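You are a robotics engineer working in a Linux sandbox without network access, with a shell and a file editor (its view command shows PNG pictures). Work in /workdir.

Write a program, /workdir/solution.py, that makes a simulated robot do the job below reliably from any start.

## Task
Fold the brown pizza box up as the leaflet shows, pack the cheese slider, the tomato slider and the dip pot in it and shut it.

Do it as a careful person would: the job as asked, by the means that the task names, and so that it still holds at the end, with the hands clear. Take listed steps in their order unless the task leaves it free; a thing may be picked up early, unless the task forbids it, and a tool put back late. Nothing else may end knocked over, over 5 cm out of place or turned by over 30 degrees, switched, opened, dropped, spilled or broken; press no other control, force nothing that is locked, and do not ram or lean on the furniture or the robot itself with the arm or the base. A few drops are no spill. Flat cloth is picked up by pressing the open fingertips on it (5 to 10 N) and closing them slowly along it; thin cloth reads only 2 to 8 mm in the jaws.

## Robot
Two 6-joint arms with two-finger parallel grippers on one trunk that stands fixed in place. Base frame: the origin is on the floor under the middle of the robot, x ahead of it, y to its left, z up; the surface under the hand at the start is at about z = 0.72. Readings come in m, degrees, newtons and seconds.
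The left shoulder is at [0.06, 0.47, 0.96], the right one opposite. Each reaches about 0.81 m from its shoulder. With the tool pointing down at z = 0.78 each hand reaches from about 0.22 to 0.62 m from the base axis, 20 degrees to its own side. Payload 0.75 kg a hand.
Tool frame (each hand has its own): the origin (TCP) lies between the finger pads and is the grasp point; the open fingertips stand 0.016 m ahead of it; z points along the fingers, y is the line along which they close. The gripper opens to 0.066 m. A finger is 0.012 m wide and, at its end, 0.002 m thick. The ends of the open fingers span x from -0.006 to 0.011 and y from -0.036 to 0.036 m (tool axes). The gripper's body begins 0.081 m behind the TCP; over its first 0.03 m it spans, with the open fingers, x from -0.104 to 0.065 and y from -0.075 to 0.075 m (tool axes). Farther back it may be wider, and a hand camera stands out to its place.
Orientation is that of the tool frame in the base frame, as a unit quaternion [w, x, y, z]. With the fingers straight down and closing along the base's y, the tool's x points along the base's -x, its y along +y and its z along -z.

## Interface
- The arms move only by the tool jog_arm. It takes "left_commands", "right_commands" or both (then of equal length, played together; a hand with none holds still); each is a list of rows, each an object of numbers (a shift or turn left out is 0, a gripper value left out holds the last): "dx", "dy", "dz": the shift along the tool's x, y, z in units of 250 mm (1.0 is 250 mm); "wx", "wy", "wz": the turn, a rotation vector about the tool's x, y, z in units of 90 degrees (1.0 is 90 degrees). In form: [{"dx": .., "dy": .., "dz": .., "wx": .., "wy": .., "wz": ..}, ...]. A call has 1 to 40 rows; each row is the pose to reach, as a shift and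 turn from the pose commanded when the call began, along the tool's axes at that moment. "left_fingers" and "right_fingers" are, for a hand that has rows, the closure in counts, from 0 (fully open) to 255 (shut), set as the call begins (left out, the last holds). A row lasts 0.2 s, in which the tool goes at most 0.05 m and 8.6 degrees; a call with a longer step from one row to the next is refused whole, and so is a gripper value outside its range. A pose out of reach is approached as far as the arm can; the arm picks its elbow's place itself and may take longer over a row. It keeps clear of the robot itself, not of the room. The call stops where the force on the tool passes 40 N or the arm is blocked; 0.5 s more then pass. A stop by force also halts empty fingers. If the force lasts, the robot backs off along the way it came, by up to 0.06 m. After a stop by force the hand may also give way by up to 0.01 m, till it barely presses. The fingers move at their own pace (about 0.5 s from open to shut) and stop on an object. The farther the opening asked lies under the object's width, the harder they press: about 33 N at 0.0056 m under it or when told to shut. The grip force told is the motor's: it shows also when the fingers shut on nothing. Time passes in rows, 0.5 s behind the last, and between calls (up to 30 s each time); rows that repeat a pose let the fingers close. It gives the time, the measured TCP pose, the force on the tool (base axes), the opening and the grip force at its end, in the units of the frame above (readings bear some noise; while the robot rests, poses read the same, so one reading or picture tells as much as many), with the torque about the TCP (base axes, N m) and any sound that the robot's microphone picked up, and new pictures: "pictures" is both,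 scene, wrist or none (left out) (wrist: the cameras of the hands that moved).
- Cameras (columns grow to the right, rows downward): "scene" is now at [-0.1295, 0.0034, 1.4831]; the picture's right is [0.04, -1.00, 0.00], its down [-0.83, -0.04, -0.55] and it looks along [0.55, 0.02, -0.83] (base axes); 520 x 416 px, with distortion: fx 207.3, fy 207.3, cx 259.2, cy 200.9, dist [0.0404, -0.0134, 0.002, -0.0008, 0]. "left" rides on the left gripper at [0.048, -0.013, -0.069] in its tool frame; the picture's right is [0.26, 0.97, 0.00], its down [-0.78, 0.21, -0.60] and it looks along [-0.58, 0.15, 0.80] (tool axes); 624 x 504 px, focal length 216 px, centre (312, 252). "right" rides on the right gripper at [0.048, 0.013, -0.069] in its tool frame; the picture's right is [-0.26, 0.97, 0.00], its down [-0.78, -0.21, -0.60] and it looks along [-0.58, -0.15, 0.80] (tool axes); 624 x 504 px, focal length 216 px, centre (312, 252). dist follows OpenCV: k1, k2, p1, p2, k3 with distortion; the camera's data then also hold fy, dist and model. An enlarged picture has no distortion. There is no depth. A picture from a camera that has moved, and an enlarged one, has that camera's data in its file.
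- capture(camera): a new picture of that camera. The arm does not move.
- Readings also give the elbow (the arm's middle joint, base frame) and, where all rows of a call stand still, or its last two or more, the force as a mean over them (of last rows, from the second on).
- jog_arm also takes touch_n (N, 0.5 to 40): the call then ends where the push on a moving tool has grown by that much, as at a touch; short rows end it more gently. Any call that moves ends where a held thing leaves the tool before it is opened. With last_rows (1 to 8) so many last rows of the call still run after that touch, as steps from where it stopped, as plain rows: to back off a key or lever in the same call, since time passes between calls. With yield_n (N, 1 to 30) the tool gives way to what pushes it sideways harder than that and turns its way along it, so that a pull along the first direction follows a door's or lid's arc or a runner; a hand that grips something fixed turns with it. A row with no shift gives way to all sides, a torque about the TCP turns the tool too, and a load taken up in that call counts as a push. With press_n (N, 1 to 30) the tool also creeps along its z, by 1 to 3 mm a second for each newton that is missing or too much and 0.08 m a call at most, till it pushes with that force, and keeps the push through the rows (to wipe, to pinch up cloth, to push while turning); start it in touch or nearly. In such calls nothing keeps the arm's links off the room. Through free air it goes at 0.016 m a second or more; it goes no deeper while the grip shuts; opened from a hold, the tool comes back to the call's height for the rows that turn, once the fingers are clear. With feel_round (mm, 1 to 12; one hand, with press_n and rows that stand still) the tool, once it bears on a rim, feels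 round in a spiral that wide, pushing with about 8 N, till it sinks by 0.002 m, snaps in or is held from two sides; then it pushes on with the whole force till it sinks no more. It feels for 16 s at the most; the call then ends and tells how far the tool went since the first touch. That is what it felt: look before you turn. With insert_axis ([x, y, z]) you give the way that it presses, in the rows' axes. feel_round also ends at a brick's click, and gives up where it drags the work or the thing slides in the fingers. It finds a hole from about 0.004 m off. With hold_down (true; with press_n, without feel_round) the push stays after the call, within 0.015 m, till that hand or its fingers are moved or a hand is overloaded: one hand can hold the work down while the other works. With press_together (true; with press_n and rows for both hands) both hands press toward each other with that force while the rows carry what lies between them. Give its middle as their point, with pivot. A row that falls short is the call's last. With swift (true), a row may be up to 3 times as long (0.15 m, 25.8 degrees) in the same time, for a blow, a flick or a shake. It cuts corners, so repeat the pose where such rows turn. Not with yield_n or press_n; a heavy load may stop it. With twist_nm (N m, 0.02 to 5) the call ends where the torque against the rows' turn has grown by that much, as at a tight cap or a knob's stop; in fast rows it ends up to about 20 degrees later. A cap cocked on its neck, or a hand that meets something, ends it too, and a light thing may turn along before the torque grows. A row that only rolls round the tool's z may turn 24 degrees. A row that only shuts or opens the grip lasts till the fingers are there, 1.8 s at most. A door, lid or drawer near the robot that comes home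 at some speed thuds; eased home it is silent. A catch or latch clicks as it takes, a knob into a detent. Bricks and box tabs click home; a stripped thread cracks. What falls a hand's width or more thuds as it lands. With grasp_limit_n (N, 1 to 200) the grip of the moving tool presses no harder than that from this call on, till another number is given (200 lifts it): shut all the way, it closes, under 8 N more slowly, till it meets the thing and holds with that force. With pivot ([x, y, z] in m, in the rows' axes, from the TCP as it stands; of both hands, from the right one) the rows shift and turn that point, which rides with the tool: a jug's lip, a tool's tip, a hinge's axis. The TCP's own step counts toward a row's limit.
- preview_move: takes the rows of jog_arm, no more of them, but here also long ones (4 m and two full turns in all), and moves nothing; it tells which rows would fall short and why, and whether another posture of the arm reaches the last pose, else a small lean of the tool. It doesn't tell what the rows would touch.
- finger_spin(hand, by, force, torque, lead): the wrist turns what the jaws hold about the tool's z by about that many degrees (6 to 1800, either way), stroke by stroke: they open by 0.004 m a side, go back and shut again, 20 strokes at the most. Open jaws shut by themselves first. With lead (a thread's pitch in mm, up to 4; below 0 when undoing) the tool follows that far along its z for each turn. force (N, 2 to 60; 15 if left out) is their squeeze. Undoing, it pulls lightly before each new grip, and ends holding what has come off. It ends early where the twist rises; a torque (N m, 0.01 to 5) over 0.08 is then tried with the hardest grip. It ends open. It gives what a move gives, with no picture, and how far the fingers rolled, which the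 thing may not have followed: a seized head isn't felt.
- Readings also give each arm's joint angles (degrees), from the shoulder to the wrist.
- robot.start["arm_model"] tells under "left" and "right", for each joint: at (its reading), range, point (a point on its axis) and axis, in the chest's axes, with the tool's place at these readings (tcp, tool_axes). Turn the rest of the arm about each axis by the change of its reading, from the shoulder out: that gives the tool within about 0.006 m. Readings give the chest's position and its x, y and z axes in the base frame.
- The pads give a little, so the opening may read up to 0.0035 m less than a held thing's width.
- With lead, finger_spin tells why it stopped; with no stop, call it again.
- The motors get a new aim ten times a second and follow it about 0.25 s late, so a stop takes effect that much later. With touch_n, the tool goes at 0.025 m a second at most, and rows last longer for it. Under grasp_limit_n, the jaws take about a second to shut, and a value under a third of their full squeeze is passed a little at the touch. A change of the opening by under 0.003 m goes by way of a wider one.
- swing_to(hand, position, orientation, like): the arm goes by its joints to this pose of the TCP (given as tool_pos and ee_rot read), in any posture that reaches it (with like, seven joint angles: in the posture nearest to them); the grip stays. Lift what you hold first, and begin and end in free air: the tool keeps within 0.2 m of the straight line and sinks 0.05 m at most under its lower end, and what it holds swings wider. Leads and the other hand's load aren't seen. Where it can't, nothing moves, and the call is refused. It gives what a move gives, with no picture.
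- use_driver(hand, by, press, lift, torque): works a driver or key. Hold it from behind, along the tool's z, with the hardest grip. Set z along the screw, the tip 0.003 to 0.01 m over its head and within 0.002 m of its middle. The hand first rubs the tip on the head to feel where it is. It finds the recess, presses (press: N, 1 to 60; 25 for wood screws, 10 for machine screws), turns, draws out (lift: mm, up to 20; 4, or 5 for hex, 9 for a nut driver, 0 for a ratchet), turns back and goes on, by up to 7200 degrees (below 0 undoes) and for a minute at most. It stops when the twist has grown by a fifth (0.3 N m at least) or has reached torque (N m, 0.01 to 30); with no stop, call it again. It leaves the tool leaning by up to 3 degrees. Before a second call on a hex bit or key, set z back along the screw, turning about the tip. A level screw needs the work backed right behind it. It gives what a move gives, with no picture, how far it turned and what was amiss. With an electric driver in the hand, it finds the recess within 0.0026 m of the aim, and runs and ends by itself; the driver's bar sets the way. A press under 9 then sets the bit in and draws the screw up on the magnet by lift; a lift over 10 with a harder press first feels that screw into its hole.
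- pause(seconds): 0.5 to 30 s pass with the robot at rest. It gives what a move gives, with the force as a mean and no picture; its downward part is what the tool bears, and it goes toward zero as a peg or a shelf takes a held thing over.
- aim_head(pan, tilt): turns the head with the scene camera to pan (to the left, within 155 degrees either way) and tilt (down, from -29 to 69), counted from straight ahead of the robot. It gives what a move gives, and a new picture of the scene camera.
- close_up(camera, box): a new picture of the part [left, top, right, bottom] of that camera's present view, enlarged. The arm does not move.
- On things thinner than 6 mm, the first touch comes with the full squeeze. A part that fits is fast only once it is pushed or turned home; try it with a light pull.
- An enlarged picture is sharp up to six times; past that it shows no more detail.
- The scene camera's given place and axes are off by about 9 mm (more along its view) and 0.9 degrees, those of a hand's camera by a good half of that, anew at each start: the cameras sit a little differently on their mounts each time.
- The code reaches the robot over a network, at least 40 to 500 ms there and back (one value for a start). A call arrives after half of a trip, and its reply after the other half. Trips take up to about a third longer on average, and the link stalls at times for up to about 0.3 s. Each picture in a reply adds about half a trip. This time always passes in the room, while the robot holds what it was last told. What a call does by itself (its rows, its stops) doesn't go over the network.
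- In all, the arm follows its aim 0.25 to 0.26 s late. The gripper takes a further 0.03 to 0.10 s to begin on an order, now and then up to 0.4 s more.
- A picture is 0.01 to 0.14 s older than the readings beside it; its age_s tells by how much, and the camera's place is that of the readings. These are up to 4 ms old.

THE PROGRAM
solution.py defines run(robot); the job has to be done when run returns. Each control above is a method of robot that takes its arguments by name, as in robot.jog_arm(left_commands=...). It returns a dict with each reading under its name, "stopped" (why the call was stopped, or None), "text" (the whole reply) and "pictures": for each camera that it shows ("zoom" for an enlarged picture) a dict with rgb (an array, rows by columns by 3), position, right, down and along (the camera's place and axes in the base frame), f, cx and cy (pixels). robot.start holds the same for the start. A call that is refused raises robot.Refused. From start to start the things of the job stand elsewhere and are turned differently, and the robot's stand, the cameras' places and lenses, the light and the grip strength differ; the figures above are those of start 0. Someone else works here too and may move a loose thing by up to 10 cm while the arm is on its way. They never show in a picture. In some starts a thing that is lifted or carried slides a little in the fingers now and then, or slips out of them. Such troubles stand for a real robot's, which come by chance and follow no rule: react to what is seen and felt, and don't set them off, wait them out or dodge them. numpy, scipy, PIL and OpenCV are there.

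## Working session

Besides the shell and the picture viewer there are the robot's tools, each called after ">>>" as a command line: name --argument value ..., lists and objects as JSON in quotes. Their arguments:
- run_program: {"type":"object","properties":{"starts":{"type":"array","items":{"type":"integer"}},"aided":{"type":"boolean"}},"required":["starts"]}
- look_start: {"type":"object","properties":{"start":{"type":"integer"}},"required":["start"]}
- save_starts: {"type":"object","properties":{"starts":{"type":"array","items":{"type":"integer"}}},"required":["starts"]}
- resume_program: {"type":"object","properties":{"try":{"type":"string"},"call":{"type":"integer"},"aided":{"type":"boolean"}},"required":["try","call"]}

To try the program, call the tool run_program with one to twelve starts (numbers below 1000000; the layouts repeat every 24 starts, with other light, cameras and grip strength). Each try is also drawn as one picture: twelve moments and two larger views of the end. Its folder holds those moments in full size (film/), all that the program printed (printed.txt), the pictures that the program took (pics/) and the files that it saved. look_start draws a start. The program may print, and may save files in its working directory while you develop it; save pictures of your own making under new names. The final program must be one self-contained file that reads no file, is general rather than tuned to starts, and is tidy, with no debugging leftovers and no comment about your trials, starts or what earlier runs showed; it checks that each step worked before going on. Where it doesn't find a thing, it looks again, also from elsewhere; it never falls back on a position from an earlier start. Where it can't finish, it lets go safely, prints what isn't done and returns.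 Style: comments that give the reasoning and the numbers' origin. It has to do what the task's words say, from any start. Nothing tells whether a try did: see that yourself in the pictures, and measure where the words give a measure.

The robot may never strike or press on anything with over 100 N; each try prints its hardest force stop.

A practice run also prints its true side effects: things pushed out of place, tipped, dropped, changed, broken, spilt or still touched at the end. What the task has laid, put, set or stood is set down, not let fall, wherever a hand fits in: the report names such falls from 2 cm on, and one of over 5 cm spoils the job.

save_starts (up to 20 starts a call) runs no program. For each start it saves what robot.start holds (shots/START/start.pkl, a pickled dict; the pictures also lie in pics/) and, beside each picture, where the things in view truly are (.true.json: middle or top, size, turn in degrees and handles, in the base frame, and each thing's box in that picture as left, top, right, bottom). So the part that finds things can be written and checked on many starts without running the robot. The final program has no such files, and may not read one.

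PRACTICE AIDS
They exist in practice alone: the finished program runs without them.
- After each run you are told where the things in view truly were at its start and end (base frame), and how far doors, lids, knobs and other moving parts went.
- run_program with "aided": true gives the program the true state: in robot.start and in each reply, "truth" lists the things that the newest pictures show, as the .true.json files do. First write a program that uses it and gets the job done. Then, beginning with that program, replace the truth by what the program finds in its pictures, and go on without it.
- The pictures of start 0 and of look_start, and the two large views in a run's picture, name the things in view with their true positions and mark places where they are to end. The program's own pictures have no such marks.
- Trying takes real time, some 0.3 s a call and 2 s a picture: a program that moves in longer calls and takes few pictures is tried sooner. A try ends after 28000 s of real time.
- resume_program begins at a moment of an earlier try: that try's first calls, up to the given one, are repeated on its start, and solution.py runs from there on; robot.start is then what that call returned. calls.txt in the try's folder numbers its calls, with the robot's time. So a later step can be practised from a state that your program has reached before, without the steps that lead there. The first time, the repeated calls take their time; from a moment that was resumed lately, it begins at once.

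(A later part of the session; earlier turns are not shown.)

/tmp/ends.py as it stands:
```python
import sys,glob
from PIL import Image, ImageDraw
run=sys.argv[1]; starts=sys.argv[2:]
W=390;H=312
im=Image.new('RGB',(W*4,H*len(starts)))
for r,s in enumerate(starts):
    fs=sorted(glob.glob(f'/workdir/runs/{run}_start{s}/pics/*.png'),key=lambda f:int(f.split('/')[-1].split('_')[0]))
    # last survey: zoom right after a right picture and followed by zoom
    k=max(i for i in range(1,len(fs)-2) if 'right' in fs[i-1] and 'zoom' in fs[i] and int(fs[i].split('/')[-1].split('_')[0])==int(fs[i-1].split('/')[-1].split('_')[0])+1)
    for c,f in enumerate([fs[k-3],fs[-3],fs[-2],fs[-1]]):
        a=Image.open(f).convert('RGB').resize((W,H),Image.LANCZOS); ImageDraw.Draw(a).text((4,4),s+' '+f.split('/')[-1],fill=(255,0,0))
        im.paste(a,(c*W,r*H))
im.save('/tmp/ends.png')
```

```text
truly, parts that move: brown pizza box right side turns from 90 (shut) to 0 (open) degrees: 0 at the start, -0.1 to 149.8 on the way, 89.7 at the end; brown pizza box right back ear turns from 90 (shut) to 0 (open) degrees: 0 at the start, -40.5 to 155.7 on the way, 89.5 at the end; brown pizza box right front ear turns from 90 (shut) to 0 (open) degrees: -0 at the start, -40.6 to 156.2 on the way, 89.6 at the end; brown pizza box back wall turns from 90 (shut) to 0 (open) degrees: -0 at the start, -0.5 to 90.5 on the way, 87.8 at the end; brown pizza box front wall turns from 90 (shut) to 0 (open) degrees: -0 at the start, -1.3 to 90.5 on the way, 89.5 at the end; brown pizza box wall top turns from 90 (shut) to 0 (open) degrees: -0 at the start, -0.3 to 97.1 on the way, 81.7 at the end; brown pizza box inner wall turns from 90 (shut) to 0 (open) degrees: -0 at the start, -0 to 109.1 on the way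, 97.4 at the end; brown pizza box left side turns from 90 (shut) to 0 (open) degrees: 0 at the start, 0 to 147.4 on the way, 89.6 at the end
Trouble on the way to shut the lid: the flap has not gone in
The box is folded, packed and shut.

start 230: the program ran to its end; ended at 1295 s after 544 calls; force stops 0; side effects: none; picture: runs/065_start230/film.png
truly, at the start (base frame, m): brown pizza box middle [0.328, -0.164, 0.721], turned 140.0 degrees; cheese slider middle [0.629, 0.132, 0.745], turned -31.0 degrees; brown pizza box inside top [0.327, -0.165, 0.723], turned 140.0 degrees; tomato slider middle [0.673, 0.208, 0.745], turned 9.0 degrees; dip pot middle [0.584, 0.056, 0.738], turned -31.0 degrees; brown pizza box left side middle [0.423, -0.244, 0.721], turned to 0.0 degrees (shut 90.0, open 0.0); brown pizza box front wall middle [0.405, -0.073, 0.721], turned to -0.0 degrees (shut 90.0, open 0.0); brown pizza box left front ear middle [0.498, -0.154, 0.721], turned to -0.0 degrees (shut 90.0, open 0.0); brown pizza box wall top middle [0.425, -0.049, 0.721], turned to -0.0 degrees (shut 90.0, open 0.0); brown pizza box back wall middle [0.251, -0.255, 0.721], turned to -0.0 degrees (shut 90.0, open 0.0); brown pizza box inner wall middle [0.444, -0.026, 0.721], turned to -0.0 degrees (shut 90.0, open 0.0); brown pizza box left back ear middle [0.346, -0.334, 0.721], turned to 0.0 degrees (shut 90.0, open 0.0); brown pizza box right side middle [0.233, -0.084, 0.721], turned to 0.0 degrees (shut 90.0, open 0.0); brown pizza box right front ear middle [0.309, 0.006, 0.721], turned to -0.0 degrees (shut 90.0, open 0.0); pizza box leaflet middle [0.519, -0.452, 0.853], turned -132.0 degrees; brown pizza box lid middle [0.177, -0.342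, 0.721], turned to 0.0 degrees (shut 90.0, open 0.0)
truly, at the end (base frame, m): brown pizza box middle [0.372, -0.095, 0.721], turned 160.0 degrees; brown pizza box inside top [0.372, -0.097, 0.723], turned 160.0 degrees; pizza box leaflet middle [0.519, -0.452, 0.853], turned -132.0 degrees; brown pizza box back wall middle [0.34, -0.182, 0.749], turned to 87.7 degrees (shut 90.0, open 0.0); brown pizza box right back ear middle [0.278, -0.154, 0.749], turned to 89.5 degrees (shut 90.0, open 0.0); brown pizza box lid middle [0.37, -0.102, 0.778], turned to 91.3 degrees (shut 90.0, open 0.0); brown pizza box left lid wing middle [0.457, -0.13, 0.757], turned to 92.2 degrees (shut 90.0, open 0.0); brown pizza box left side middle [0.463, -0.129, 0.749], turned to 89.3 degrees (shut 90.0, open 0.0); brown pizza box right lid wing middle [0.288, -0.067, 0.757], turned to 99.2 degrees (shut 90.0, open 0.0); brown pizza box right side middle [0.282, -0.061, 0.749], turned to 89.3 degrees (shut 90.0, open 0.0)
truly, parts that move: brown pizza box left side turns from 90 (shut) to 0 (open) degrees: 0 at the start, 0 to 143.4 on the way, 89.3 at the end; brown pizza box front wall turns from 90 (shut) to 0 (open) degrees: -0 at the start, -1.3 to 91.3 on the way, 89.5 at the end; brown pizza box left front ear turns from 90 (shut) to 0 (open) degrees: -0 at the start, -19.9 to 155.6 on the way, 89.6 at the end; brown pizza box wall top turns from 90 (shut) to 0 (open) degrees: -0 at the start, -0.3 to 97.1 on the way, 81.2 at the end; brown pizza box back wall turns from 90 (shut) to 0 (open) degrees: -0 at the start, -0.6 to 90.5 on the way, 87.7 at the end; brown pizza box inner wall turns from 90 (shut) to 0 (open) degrees: -0 at the start, -0 to 109.2 on the way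, 98 at the end; brown pizza box left back ear turns from 90 (shut) to 0 (open) degrees: 0 at the start, -19.9 to 156.1 on the way, 89.7 at the end; brown pizza box right side turns from 90 (shut) to 0 (open) degrees: 0 at the start, 0 to 147 on the way, 89.3 at the end
The box is folded, packed and shut.

start 231: the program ran to its end; ended at 1657 s after 668 calls; force stops 0; side effects: none; picture: runs/065_start231/film.png
truly, at the start (base frame, m): brown pizza box middle [0.373, -0.154, 0.721], turned 130.0 degrees; cheese slider middle [0.592, 0.201, 0.745], turned -19.0 degrees; brown pizza box inside top [0.372, -0.156, 0.723], turned 130.0 degrees; tomato slider middle [0.622, 0.284, 0.745], turned 21.0 degrees; dip pot middle [0.563, 0.118, 0.738], turned -19.0 degrees; brown pizza box left side middle [0.453, -0.249, 0.721], turned to 0.0 degrees (shut 90.0, open 0.0); brown pizza box back wall middle [0.282, -0.232, 0.721], turned to -0.0 degrees (shut 90.0, open 0.0); brown pizza box front wall middle [0.464, -0.077, 0.721], turned to -0.0 degrees (shut 90.0, open 0.0); brown pizza box right side middle [0.293, -0.06, 0.721], turned to 0.0 degrees (shut 90.0, open 0.0); brown pizza box left back ear middle [0.364, -0.325, 0.721], turned to 0.0 degrees (shut 90.0, open 0.0); brown pizza box wall top middle [0.487, -0.057, 0.721], turned to -0.0 degrees (shut 90.0, open 0.0); brown pizza box left front ear middle [0.543, -0.173, 0.721], turned to -0.0 degrees (shut 90.0, open 0.0); brown pizza box inner wall middle [0.511, -0.038, 0.721], turned to -0.0 degrees (shut 90.0, open 0.0); brown pizza box right front ear middle [0.382, 0.016, 0.721], turned to -0.0 degrees (shut 90.0, open 0.0); brown pizza box lid middle [0.195, -0.306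, 0.721], turned to 0.0 degrees (shut 90.0, open 0.0); brown pizza box left lid wing middle [0.266, -0.394, 0.721], turned to 0.0 degrees (shut 90.0, open 0.0)
truly, at the end (base frame, m): brown pizza box middle [0.376, -0.1, 0.721], turned 160.0 degrees; brown pizza box inside top [0.376, -0.101, 0.723], turned 160.0 degrees; pizza box leaflet middle [0.527, -0.464, 0.853], turned -132.0 degrees; brown pizza box back wall middle [0.345, -0.186, 0.749], turned to 89.4 degrees (shut 90.0, open 0.0); brown pizza box right back ear middle [0.283, -0.16, 0.749], turned to 89.6 degrees (shut 90.0, open 0.0); brown pizza box lid middle [0.374, -0.105, 0.776], turned to 91.1 degrees (shut 90.0, open 0.0); brown pizza box left lid wing middle [0.462, -0.133, 0.754], turned to 91.1 degrees (shut 90.0, open 0.0); brown pizza box right lid wing middle [0.292, -0.071, 0.754], turned to 98.7 degrees (shut 90.0, open 0.0); brown pizza box left side middle [0.467, -0.133, 0.749], turned to 89.3 degrees (shut 90.0, open 0.0); brown pizza box right side middle [0.285, -0.067, 0.749], turned to 89.3 degrees (shut 90.0, open 0.0)
truly, parts that move: brown pizza box left side turns from 90 (shut) to 0 (open) degrees: 0 at the start, -0.1 to 145.7 on the way, 89.3 at the end; brown pizza box back wall turns from 90 (shut) to 0 (open) degrees: -0 at the start, -0.3 to 89.5 on the way, 89.4 at the end; brown pizza box front wall turns from 90 (shut) to 0 (open) degrees: -0 at the start, -2.8 to 90.7 on the way, 89.5 at the end; brown pizza box right side turns from 90 (shut) to 0 (open) degrees: 0 at the start, 0 to 144 on the way, 89.3 at the end; brown pizza box left back ear turns from 90 (shut) to 0 (open) degrees: 0 at the start, -26.2 to 155.9 on the way, 89.6 at the end; brown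 pizza box wall top turns from 90 (shut) to 0 (open) degrees: -0 at the start, -0.4 to 96.3 on the way, 81.6 at the end; brown pizza box left front ear turns from 90 (shut) to 0 (open) degrees: -0 at the start, -26.3 to 154.7 on the way, 89.6 at the end; brown pizza box inner wall turns from 90 (shut) to 0 (open) degrees: -0 at the start, -0 to 109.4 on the way, 97.6 at the end
Trouble on the way to fold the side-: the edge slipped off the finger
Trouble on the way to fold the side-: the edge slipped off the finger
Trouble on the way to fold the side-: the edge slipped off the finger
Trouble on the way to fold the side-: the edge slipped off the finger
Trouble on the way to fold the wing-: the edge slipped off the finger
Trouble on the way to fold the wing-: the edge slipped off the finger
Trouble on the way to fold the wing-: the edge slipped off the finger
Trouble on the way to fold the wing-: the edge slipped off the finger
The box is folded, packed and shut.

start 232: the program ran to its end; ended at 1268 s after 546 calls; force stops 0; side effects: none; picture: runs/065_start232/film.png
truly, at the start (base frame, m): brown pizza box middle [0.426, -0.197, 0.721], turned 129.0 degrees; cheese slider middle [0.625, 0.178, 0.745], turned -27.0 degrees; brown pizza box inside top [0.425, -0.199, 0.723], turned 129.0 degrees; tomato slider middle [0.665, 0.256, 0.745], turned 13.0 degrees; dip pot middle [0.585, 0.1, 0.738], turned -27.0 degrees; brown pizza box right side middle [0.348, -0.101, 0.721], turned to 0.0 degrees (shut 90.0, open 0.0); brown pizza box right back ear middle [0.257, -0.175, 0.721], turned to 0.0 degrees (shut 90.0, open 0.0); brown pizza box right front ear middle [0.44, -0.027, 0.721], turned to -0.0 degrees (shut 90.0, open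 0.0); brown pizza box back wall middle [0.333, -0.272, 0.721], turned to -0.0 degrees (shut 90.0, open 0.0); order tray middle [0.625, 0.178, 0.724], turned -27.0 degrees; brown pizza box right lid wing middle [0.171, -0.258, 0.721], turned to 0.0 degrees (shut 90.0, open 0.0); brown pizza box front wall middle [0.519, -0.123, 0.721], turned to -0.0 degrees (shut 90.0, open 0.0); brown pizza box lid middle [0.245, -0.344, 0.721], turned to 0.0 degrees (shut 90.0, open 0.0); brown pizza box wall top middle [0.543, -0.103, 0.721], turned to -0.0 degrees (shut 90.0, open 0.0); brown pizza box left side middle [0.504, -0.294, 0.721], turned to 0.0 degrees (shut 90.0, open 0.0); brown pizza box left back ear middle [0.413, -0.368, 0.721], turned to 0.0 degrees (shut 90.0, open 0.0)
truly, at the end (base frame, m): brown pizza box middle [0.368, -0.103, 0.721], turned 159.0 degrees; brown pizza box inside top [0.367, -0.105, 0.723], turned 159.0 degrees; pizza box leaflet middle [0.515, -0.478, 0.853], turned -136.0 degrees; brown pizza box back wall middle [0.335, -0.189, 0.749], turned to 89.0 degrees (shut 90.0, open 0.0); brown pizza box right back ear middle [0.273, -0.161, 0.749], turned to 89.5 degrees (shut 90.0, open 0.0); brown pizza box lid middle [0.366, -0.109, 0.773], turned to 93.1 degrees (shut 90.0, open 0.0); brown pizza box left lid wing middle [0.451, -0.139, 0.752], turned to 93.4 degrees (shut 90.0, open 0.0); brown pizza box left side middle [0.458, -0.138, 0.749], turned to 89.5 degrees (shut 90.0, open 0.0); brown pizza box right lid wing middle [0.282, -0.074, 0.752], turned to 94.7 degrees (shut 90.0, open 0.0); brown pizza box right side middle [0.277, -0.068, 0.749], turned to 89.5 degrees (shut 90.0, open 0.0)
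truly, parts that move: brown pizza box right side turns from 90 (shut) to 0 (open) degrees: 0 at the start, -0.1 to 147 on the way, 89.5 at the end; brown pizza box right back ear turns from 90 (shut) to 0 (open) degrees: 0 at the start, -28 to 155.6 on the way, 89.5 at the end; brown pizza box right front ear turns from 90 (shut) to 0 (open) degrees: -0 at the start, -28 to 154.9 on the way, 89.6 at the end; brown pizza box back wall turns from 90 (shut) to 0 (open) degrees: -0 at the start, -0.9 to 90.5 on the way, 89 at the end; brown pizza box right lid wing turns from 90 (shut) to 0 (open) degrees: 0 at the start, 0 to 159.5 on the way, 94.7 at the end; brown pizza box front wall turns from 90 (shut) to 0 (open) degrees: -0 at the start, -2.1 to 90.7 on the way, 89.5 at the end; brown pizza box lid turns from 90 (shut) to 0 (open) degrees: 0 at the start, -3.7 to 93.1 on the way, 93.1 at the end; brown pizza box wall top turns from 90 (shut) to 0 (open) degrees: -0 at the start, -0.3 to 96.9 on the way, 81.7 at the end
Trouble on the way to fold the side-: the edge slipped off the finger
Trouble on the way to fold the wing+: the edge slipped off the finger
The box is folded, packed and shut.

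start 233: the program ran to its end; ended at 1586 s after 647 calls; force stops 0; side effects: none; picture: runs/065_start233/film.png
truly, at the start (base frame, m): brown pizza box middle [0.284, -0.236, 0.721], turned 104.0 degrees; cheese slider middle [0.489, 0.07, 0.745], turned -109.0 degrees; brown pizza box inside top [0.282, -0.236, 0.723], turned 104.0 degrees; tomato slider middle [0.572, 0.041, 0.745], turned -69.0 degrees; dip pot middle [0.406, 0.098, 0.738], turned -109.0 degrees; brown pizza box left front ear middle [0.427, -0.329, 0.721], turned to -0.0 degrees (shut 90.0, open 0.0); brown pizza box front wall middle [0.4, -0.208, 0.721], turned to -0.0 degrees (shut 90.0, open 0.0); brown pizza box wall top middle [0.43, -0.201, 0.721], turned to -0.0 degrees (shut 90.0, open 0.0); brown pizza box inner wall middle [0.459, -0.194, 0.721], turned to -0.0 degrees (shut 90.0, open 0.0); brown pizza box left side middle [0.313, -0.357, 0.721], turned to 0.0 degrees (shut 90.0, open 0.0); pizza box leaflet middle [0.473, -0.544, 0.853], turned -132.0 degrees; brown pizza box right front ear middle [0.369, -0.088, 0.721], turned to -0.0 degrees (shut 90.0, open 0.0); yellow t-shirt middle [0.675, -0.29, 0.764], its own corners (two of the hem, then the upper outer ends) [[0.614, -0.362, 0.723], [0.669, -0.269, 0.722], [0.708, -0.438, 0.732], [0.584, -0.296, 0.721]], the middle of its top edge [0.775, -0.235, 0.724], 12% lying open; brown pizza box right side middle [0.255, -0.115, 0.721], turned to 0.0 degrees (shut 90.0, open 0.0); order tray middle [0.489, 0.07, 0.724], turned -109.0 degrees
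truly, at the end (base frame, m): brown pizza box middle [0.349, -0.106, 0.721], turned 157.0 degrees; brown pizza box inside top [0.348, -0.108, 0.723], turned 157.0 degrees; brown pizza box back wall middle [0.312, -0.191, 0.749], turned to 88.6 degrees (shut 90.0, open 0.0); pizza box leaflet middle [0.473, -0.544, 0.853], turned -132.0 degrees; brown pizza box right back ear middle [0.252, -0.16, 0.749], turned to 89.5 degrees (shut 90.0, open 0.0); brown pizza box lid middle [0.347, -0.112, 0.773], turned to 93.5 degrees (shut 90.0, open 0.0); brown pizza box left lid wing middle [0.43, -0.145, 0.752], turned to 96.2 degrees (shut 90.0, open 0.0); brown pizza box left side middle [0.438, -0.144, 0.749], turned to 90.0 degrees (shut 90.0, open 0.0); brown pizza box right lid wing middle [0.265, -0.074, 0.752], turned to 95.5 degrees (shut 90.0, open 0.0); brown pizza box right side middle [0.26, -0.068, 0.749], turned to 89.6 degrees (shut 90.0, open 0.0)
truly, parts that move: brown pizza box left front ear turns from 90 (shut) to 0 (open) degrees: -0 at the start, -34.3 to 156.5 on the way, 89.6 at the end; brown pizza box front wall turns from 90 (shut) to 0 (open) degrees: -0 at the start, -1.7 to 90.6 on the way, 89.6 at the end; brown pizza box wall top turns from 90 (shut) to 0 (open) degrees: -0 at the start, -0.7 to 97.3 on the way, 81 at the end; brown pizza box inner wall turns from 90 (shut) to 0 (open) degrees: -0 at the start, -0 to 109.5 on the way, 98.1 at the end; brown pizza box left side turns from 90 (shut) to 0 (open) degrees: 0 at the start, 0 to 148.4 on the way, 90 at the end; brown pizza box right front ear turns from 90 (shut) to 0 (open) degrees: -0 at the start, -24.4 to 155.5 on the way, 89.6 at the end; brown pizza box right side turns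 from 90 (shut) to 0 (open) degrees: 0 at the start, -0.1 to 145.1 on the way, 89.6 at the end; brown pizza box right back ear turns from 90 (shut) to 0 (open) degrees: 0 at the start, -24.4 to 156.3 on the way, 89.5 at the end
Trouble on the way to fold the side-: the edge slipped off the finger
Trouble on the way to fold the side-: the edge slipped off the finger
The box is folded, packed and shut.
```

```bash
if [ $(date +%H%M) -lt 1640 ]; then sleep 90; fi; cp /tmp/final_v3.py /workdir/solution.py
```

```text
(no output)
```

```bash
cd /workdir; cmp /tmp/final_v3.py solution.py && echo same; timeout 8 python3 /tmp/ends.py 065 224 225 226 228 229; cp /tmp/ends.png /tmp/ends_a.png; timeout 8 python3 /tmp/ends.py 065 230 231 232 233
```

```text
same
```

View /tmp/ends_a.png

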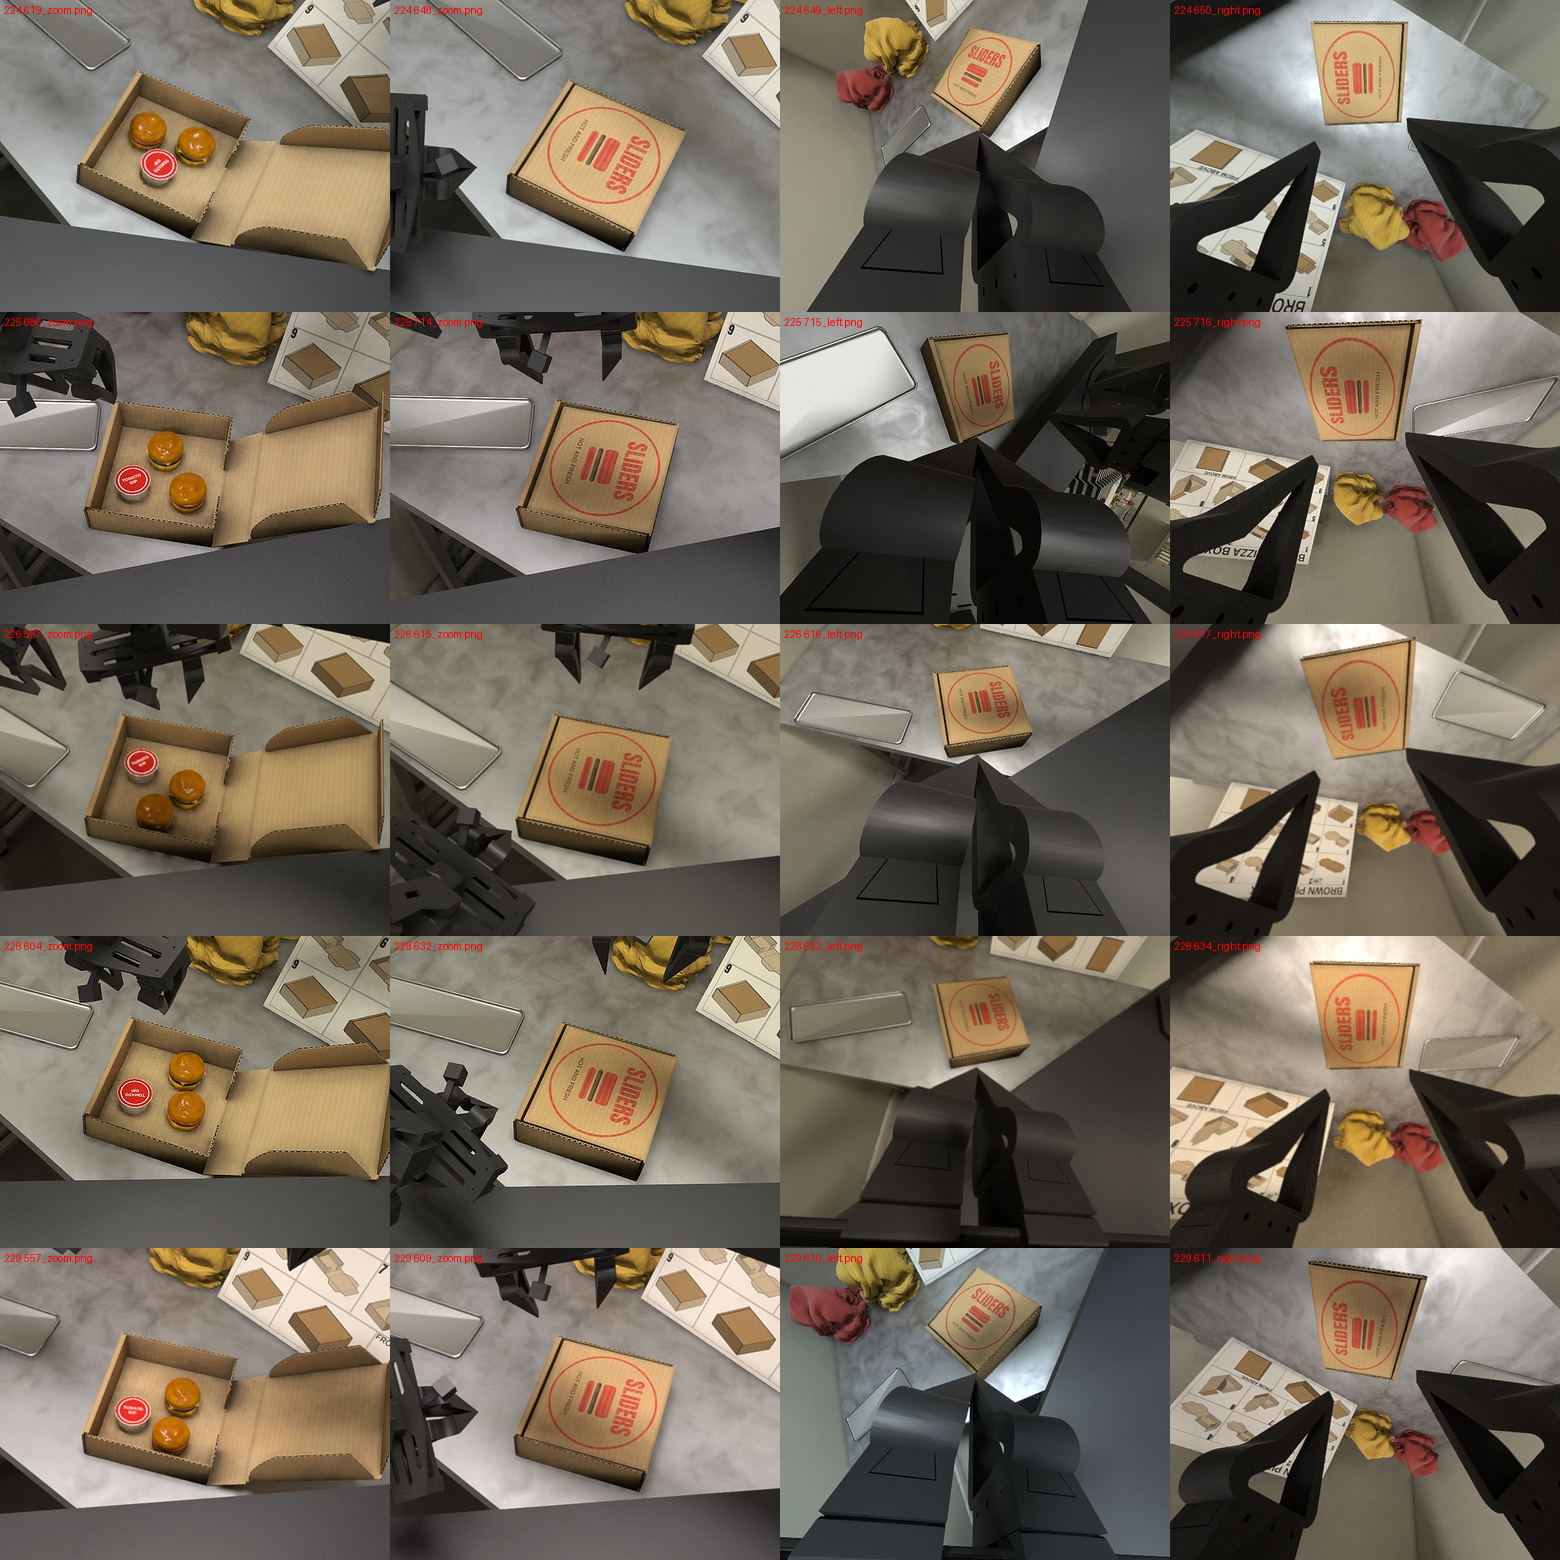

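View /tmp/ends.png

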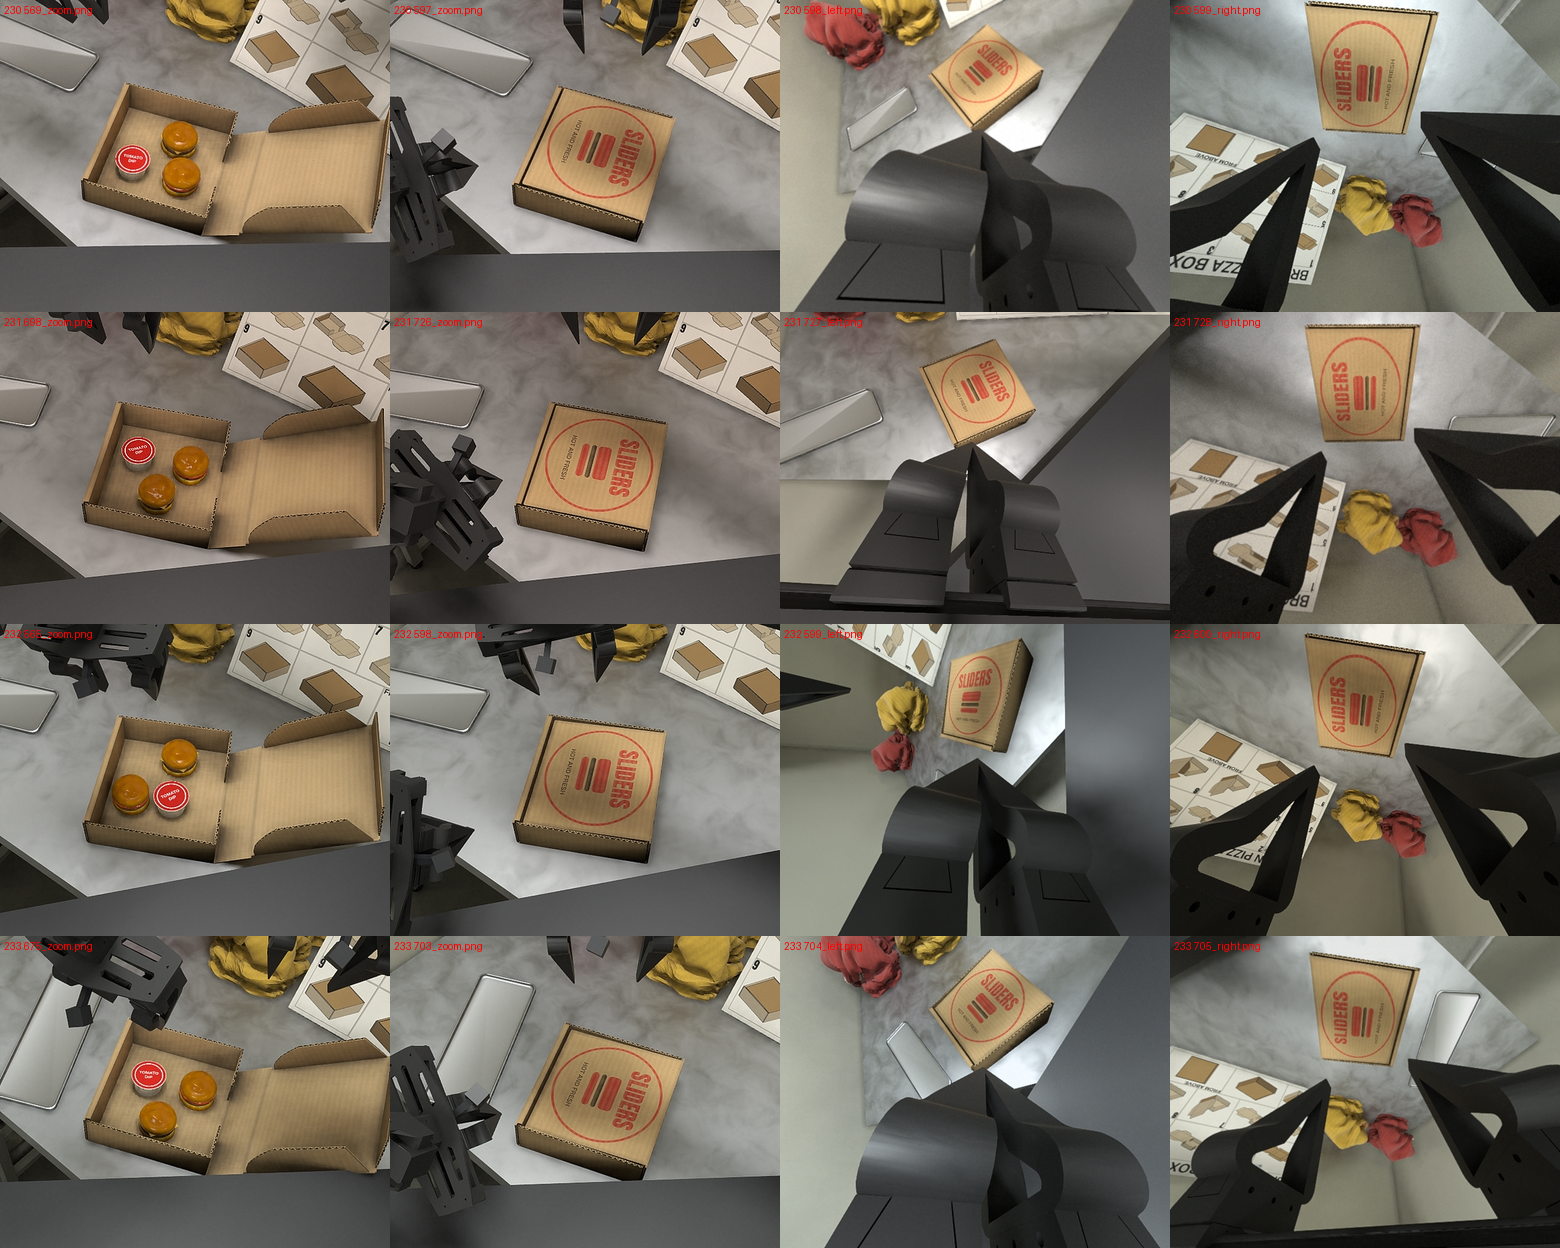

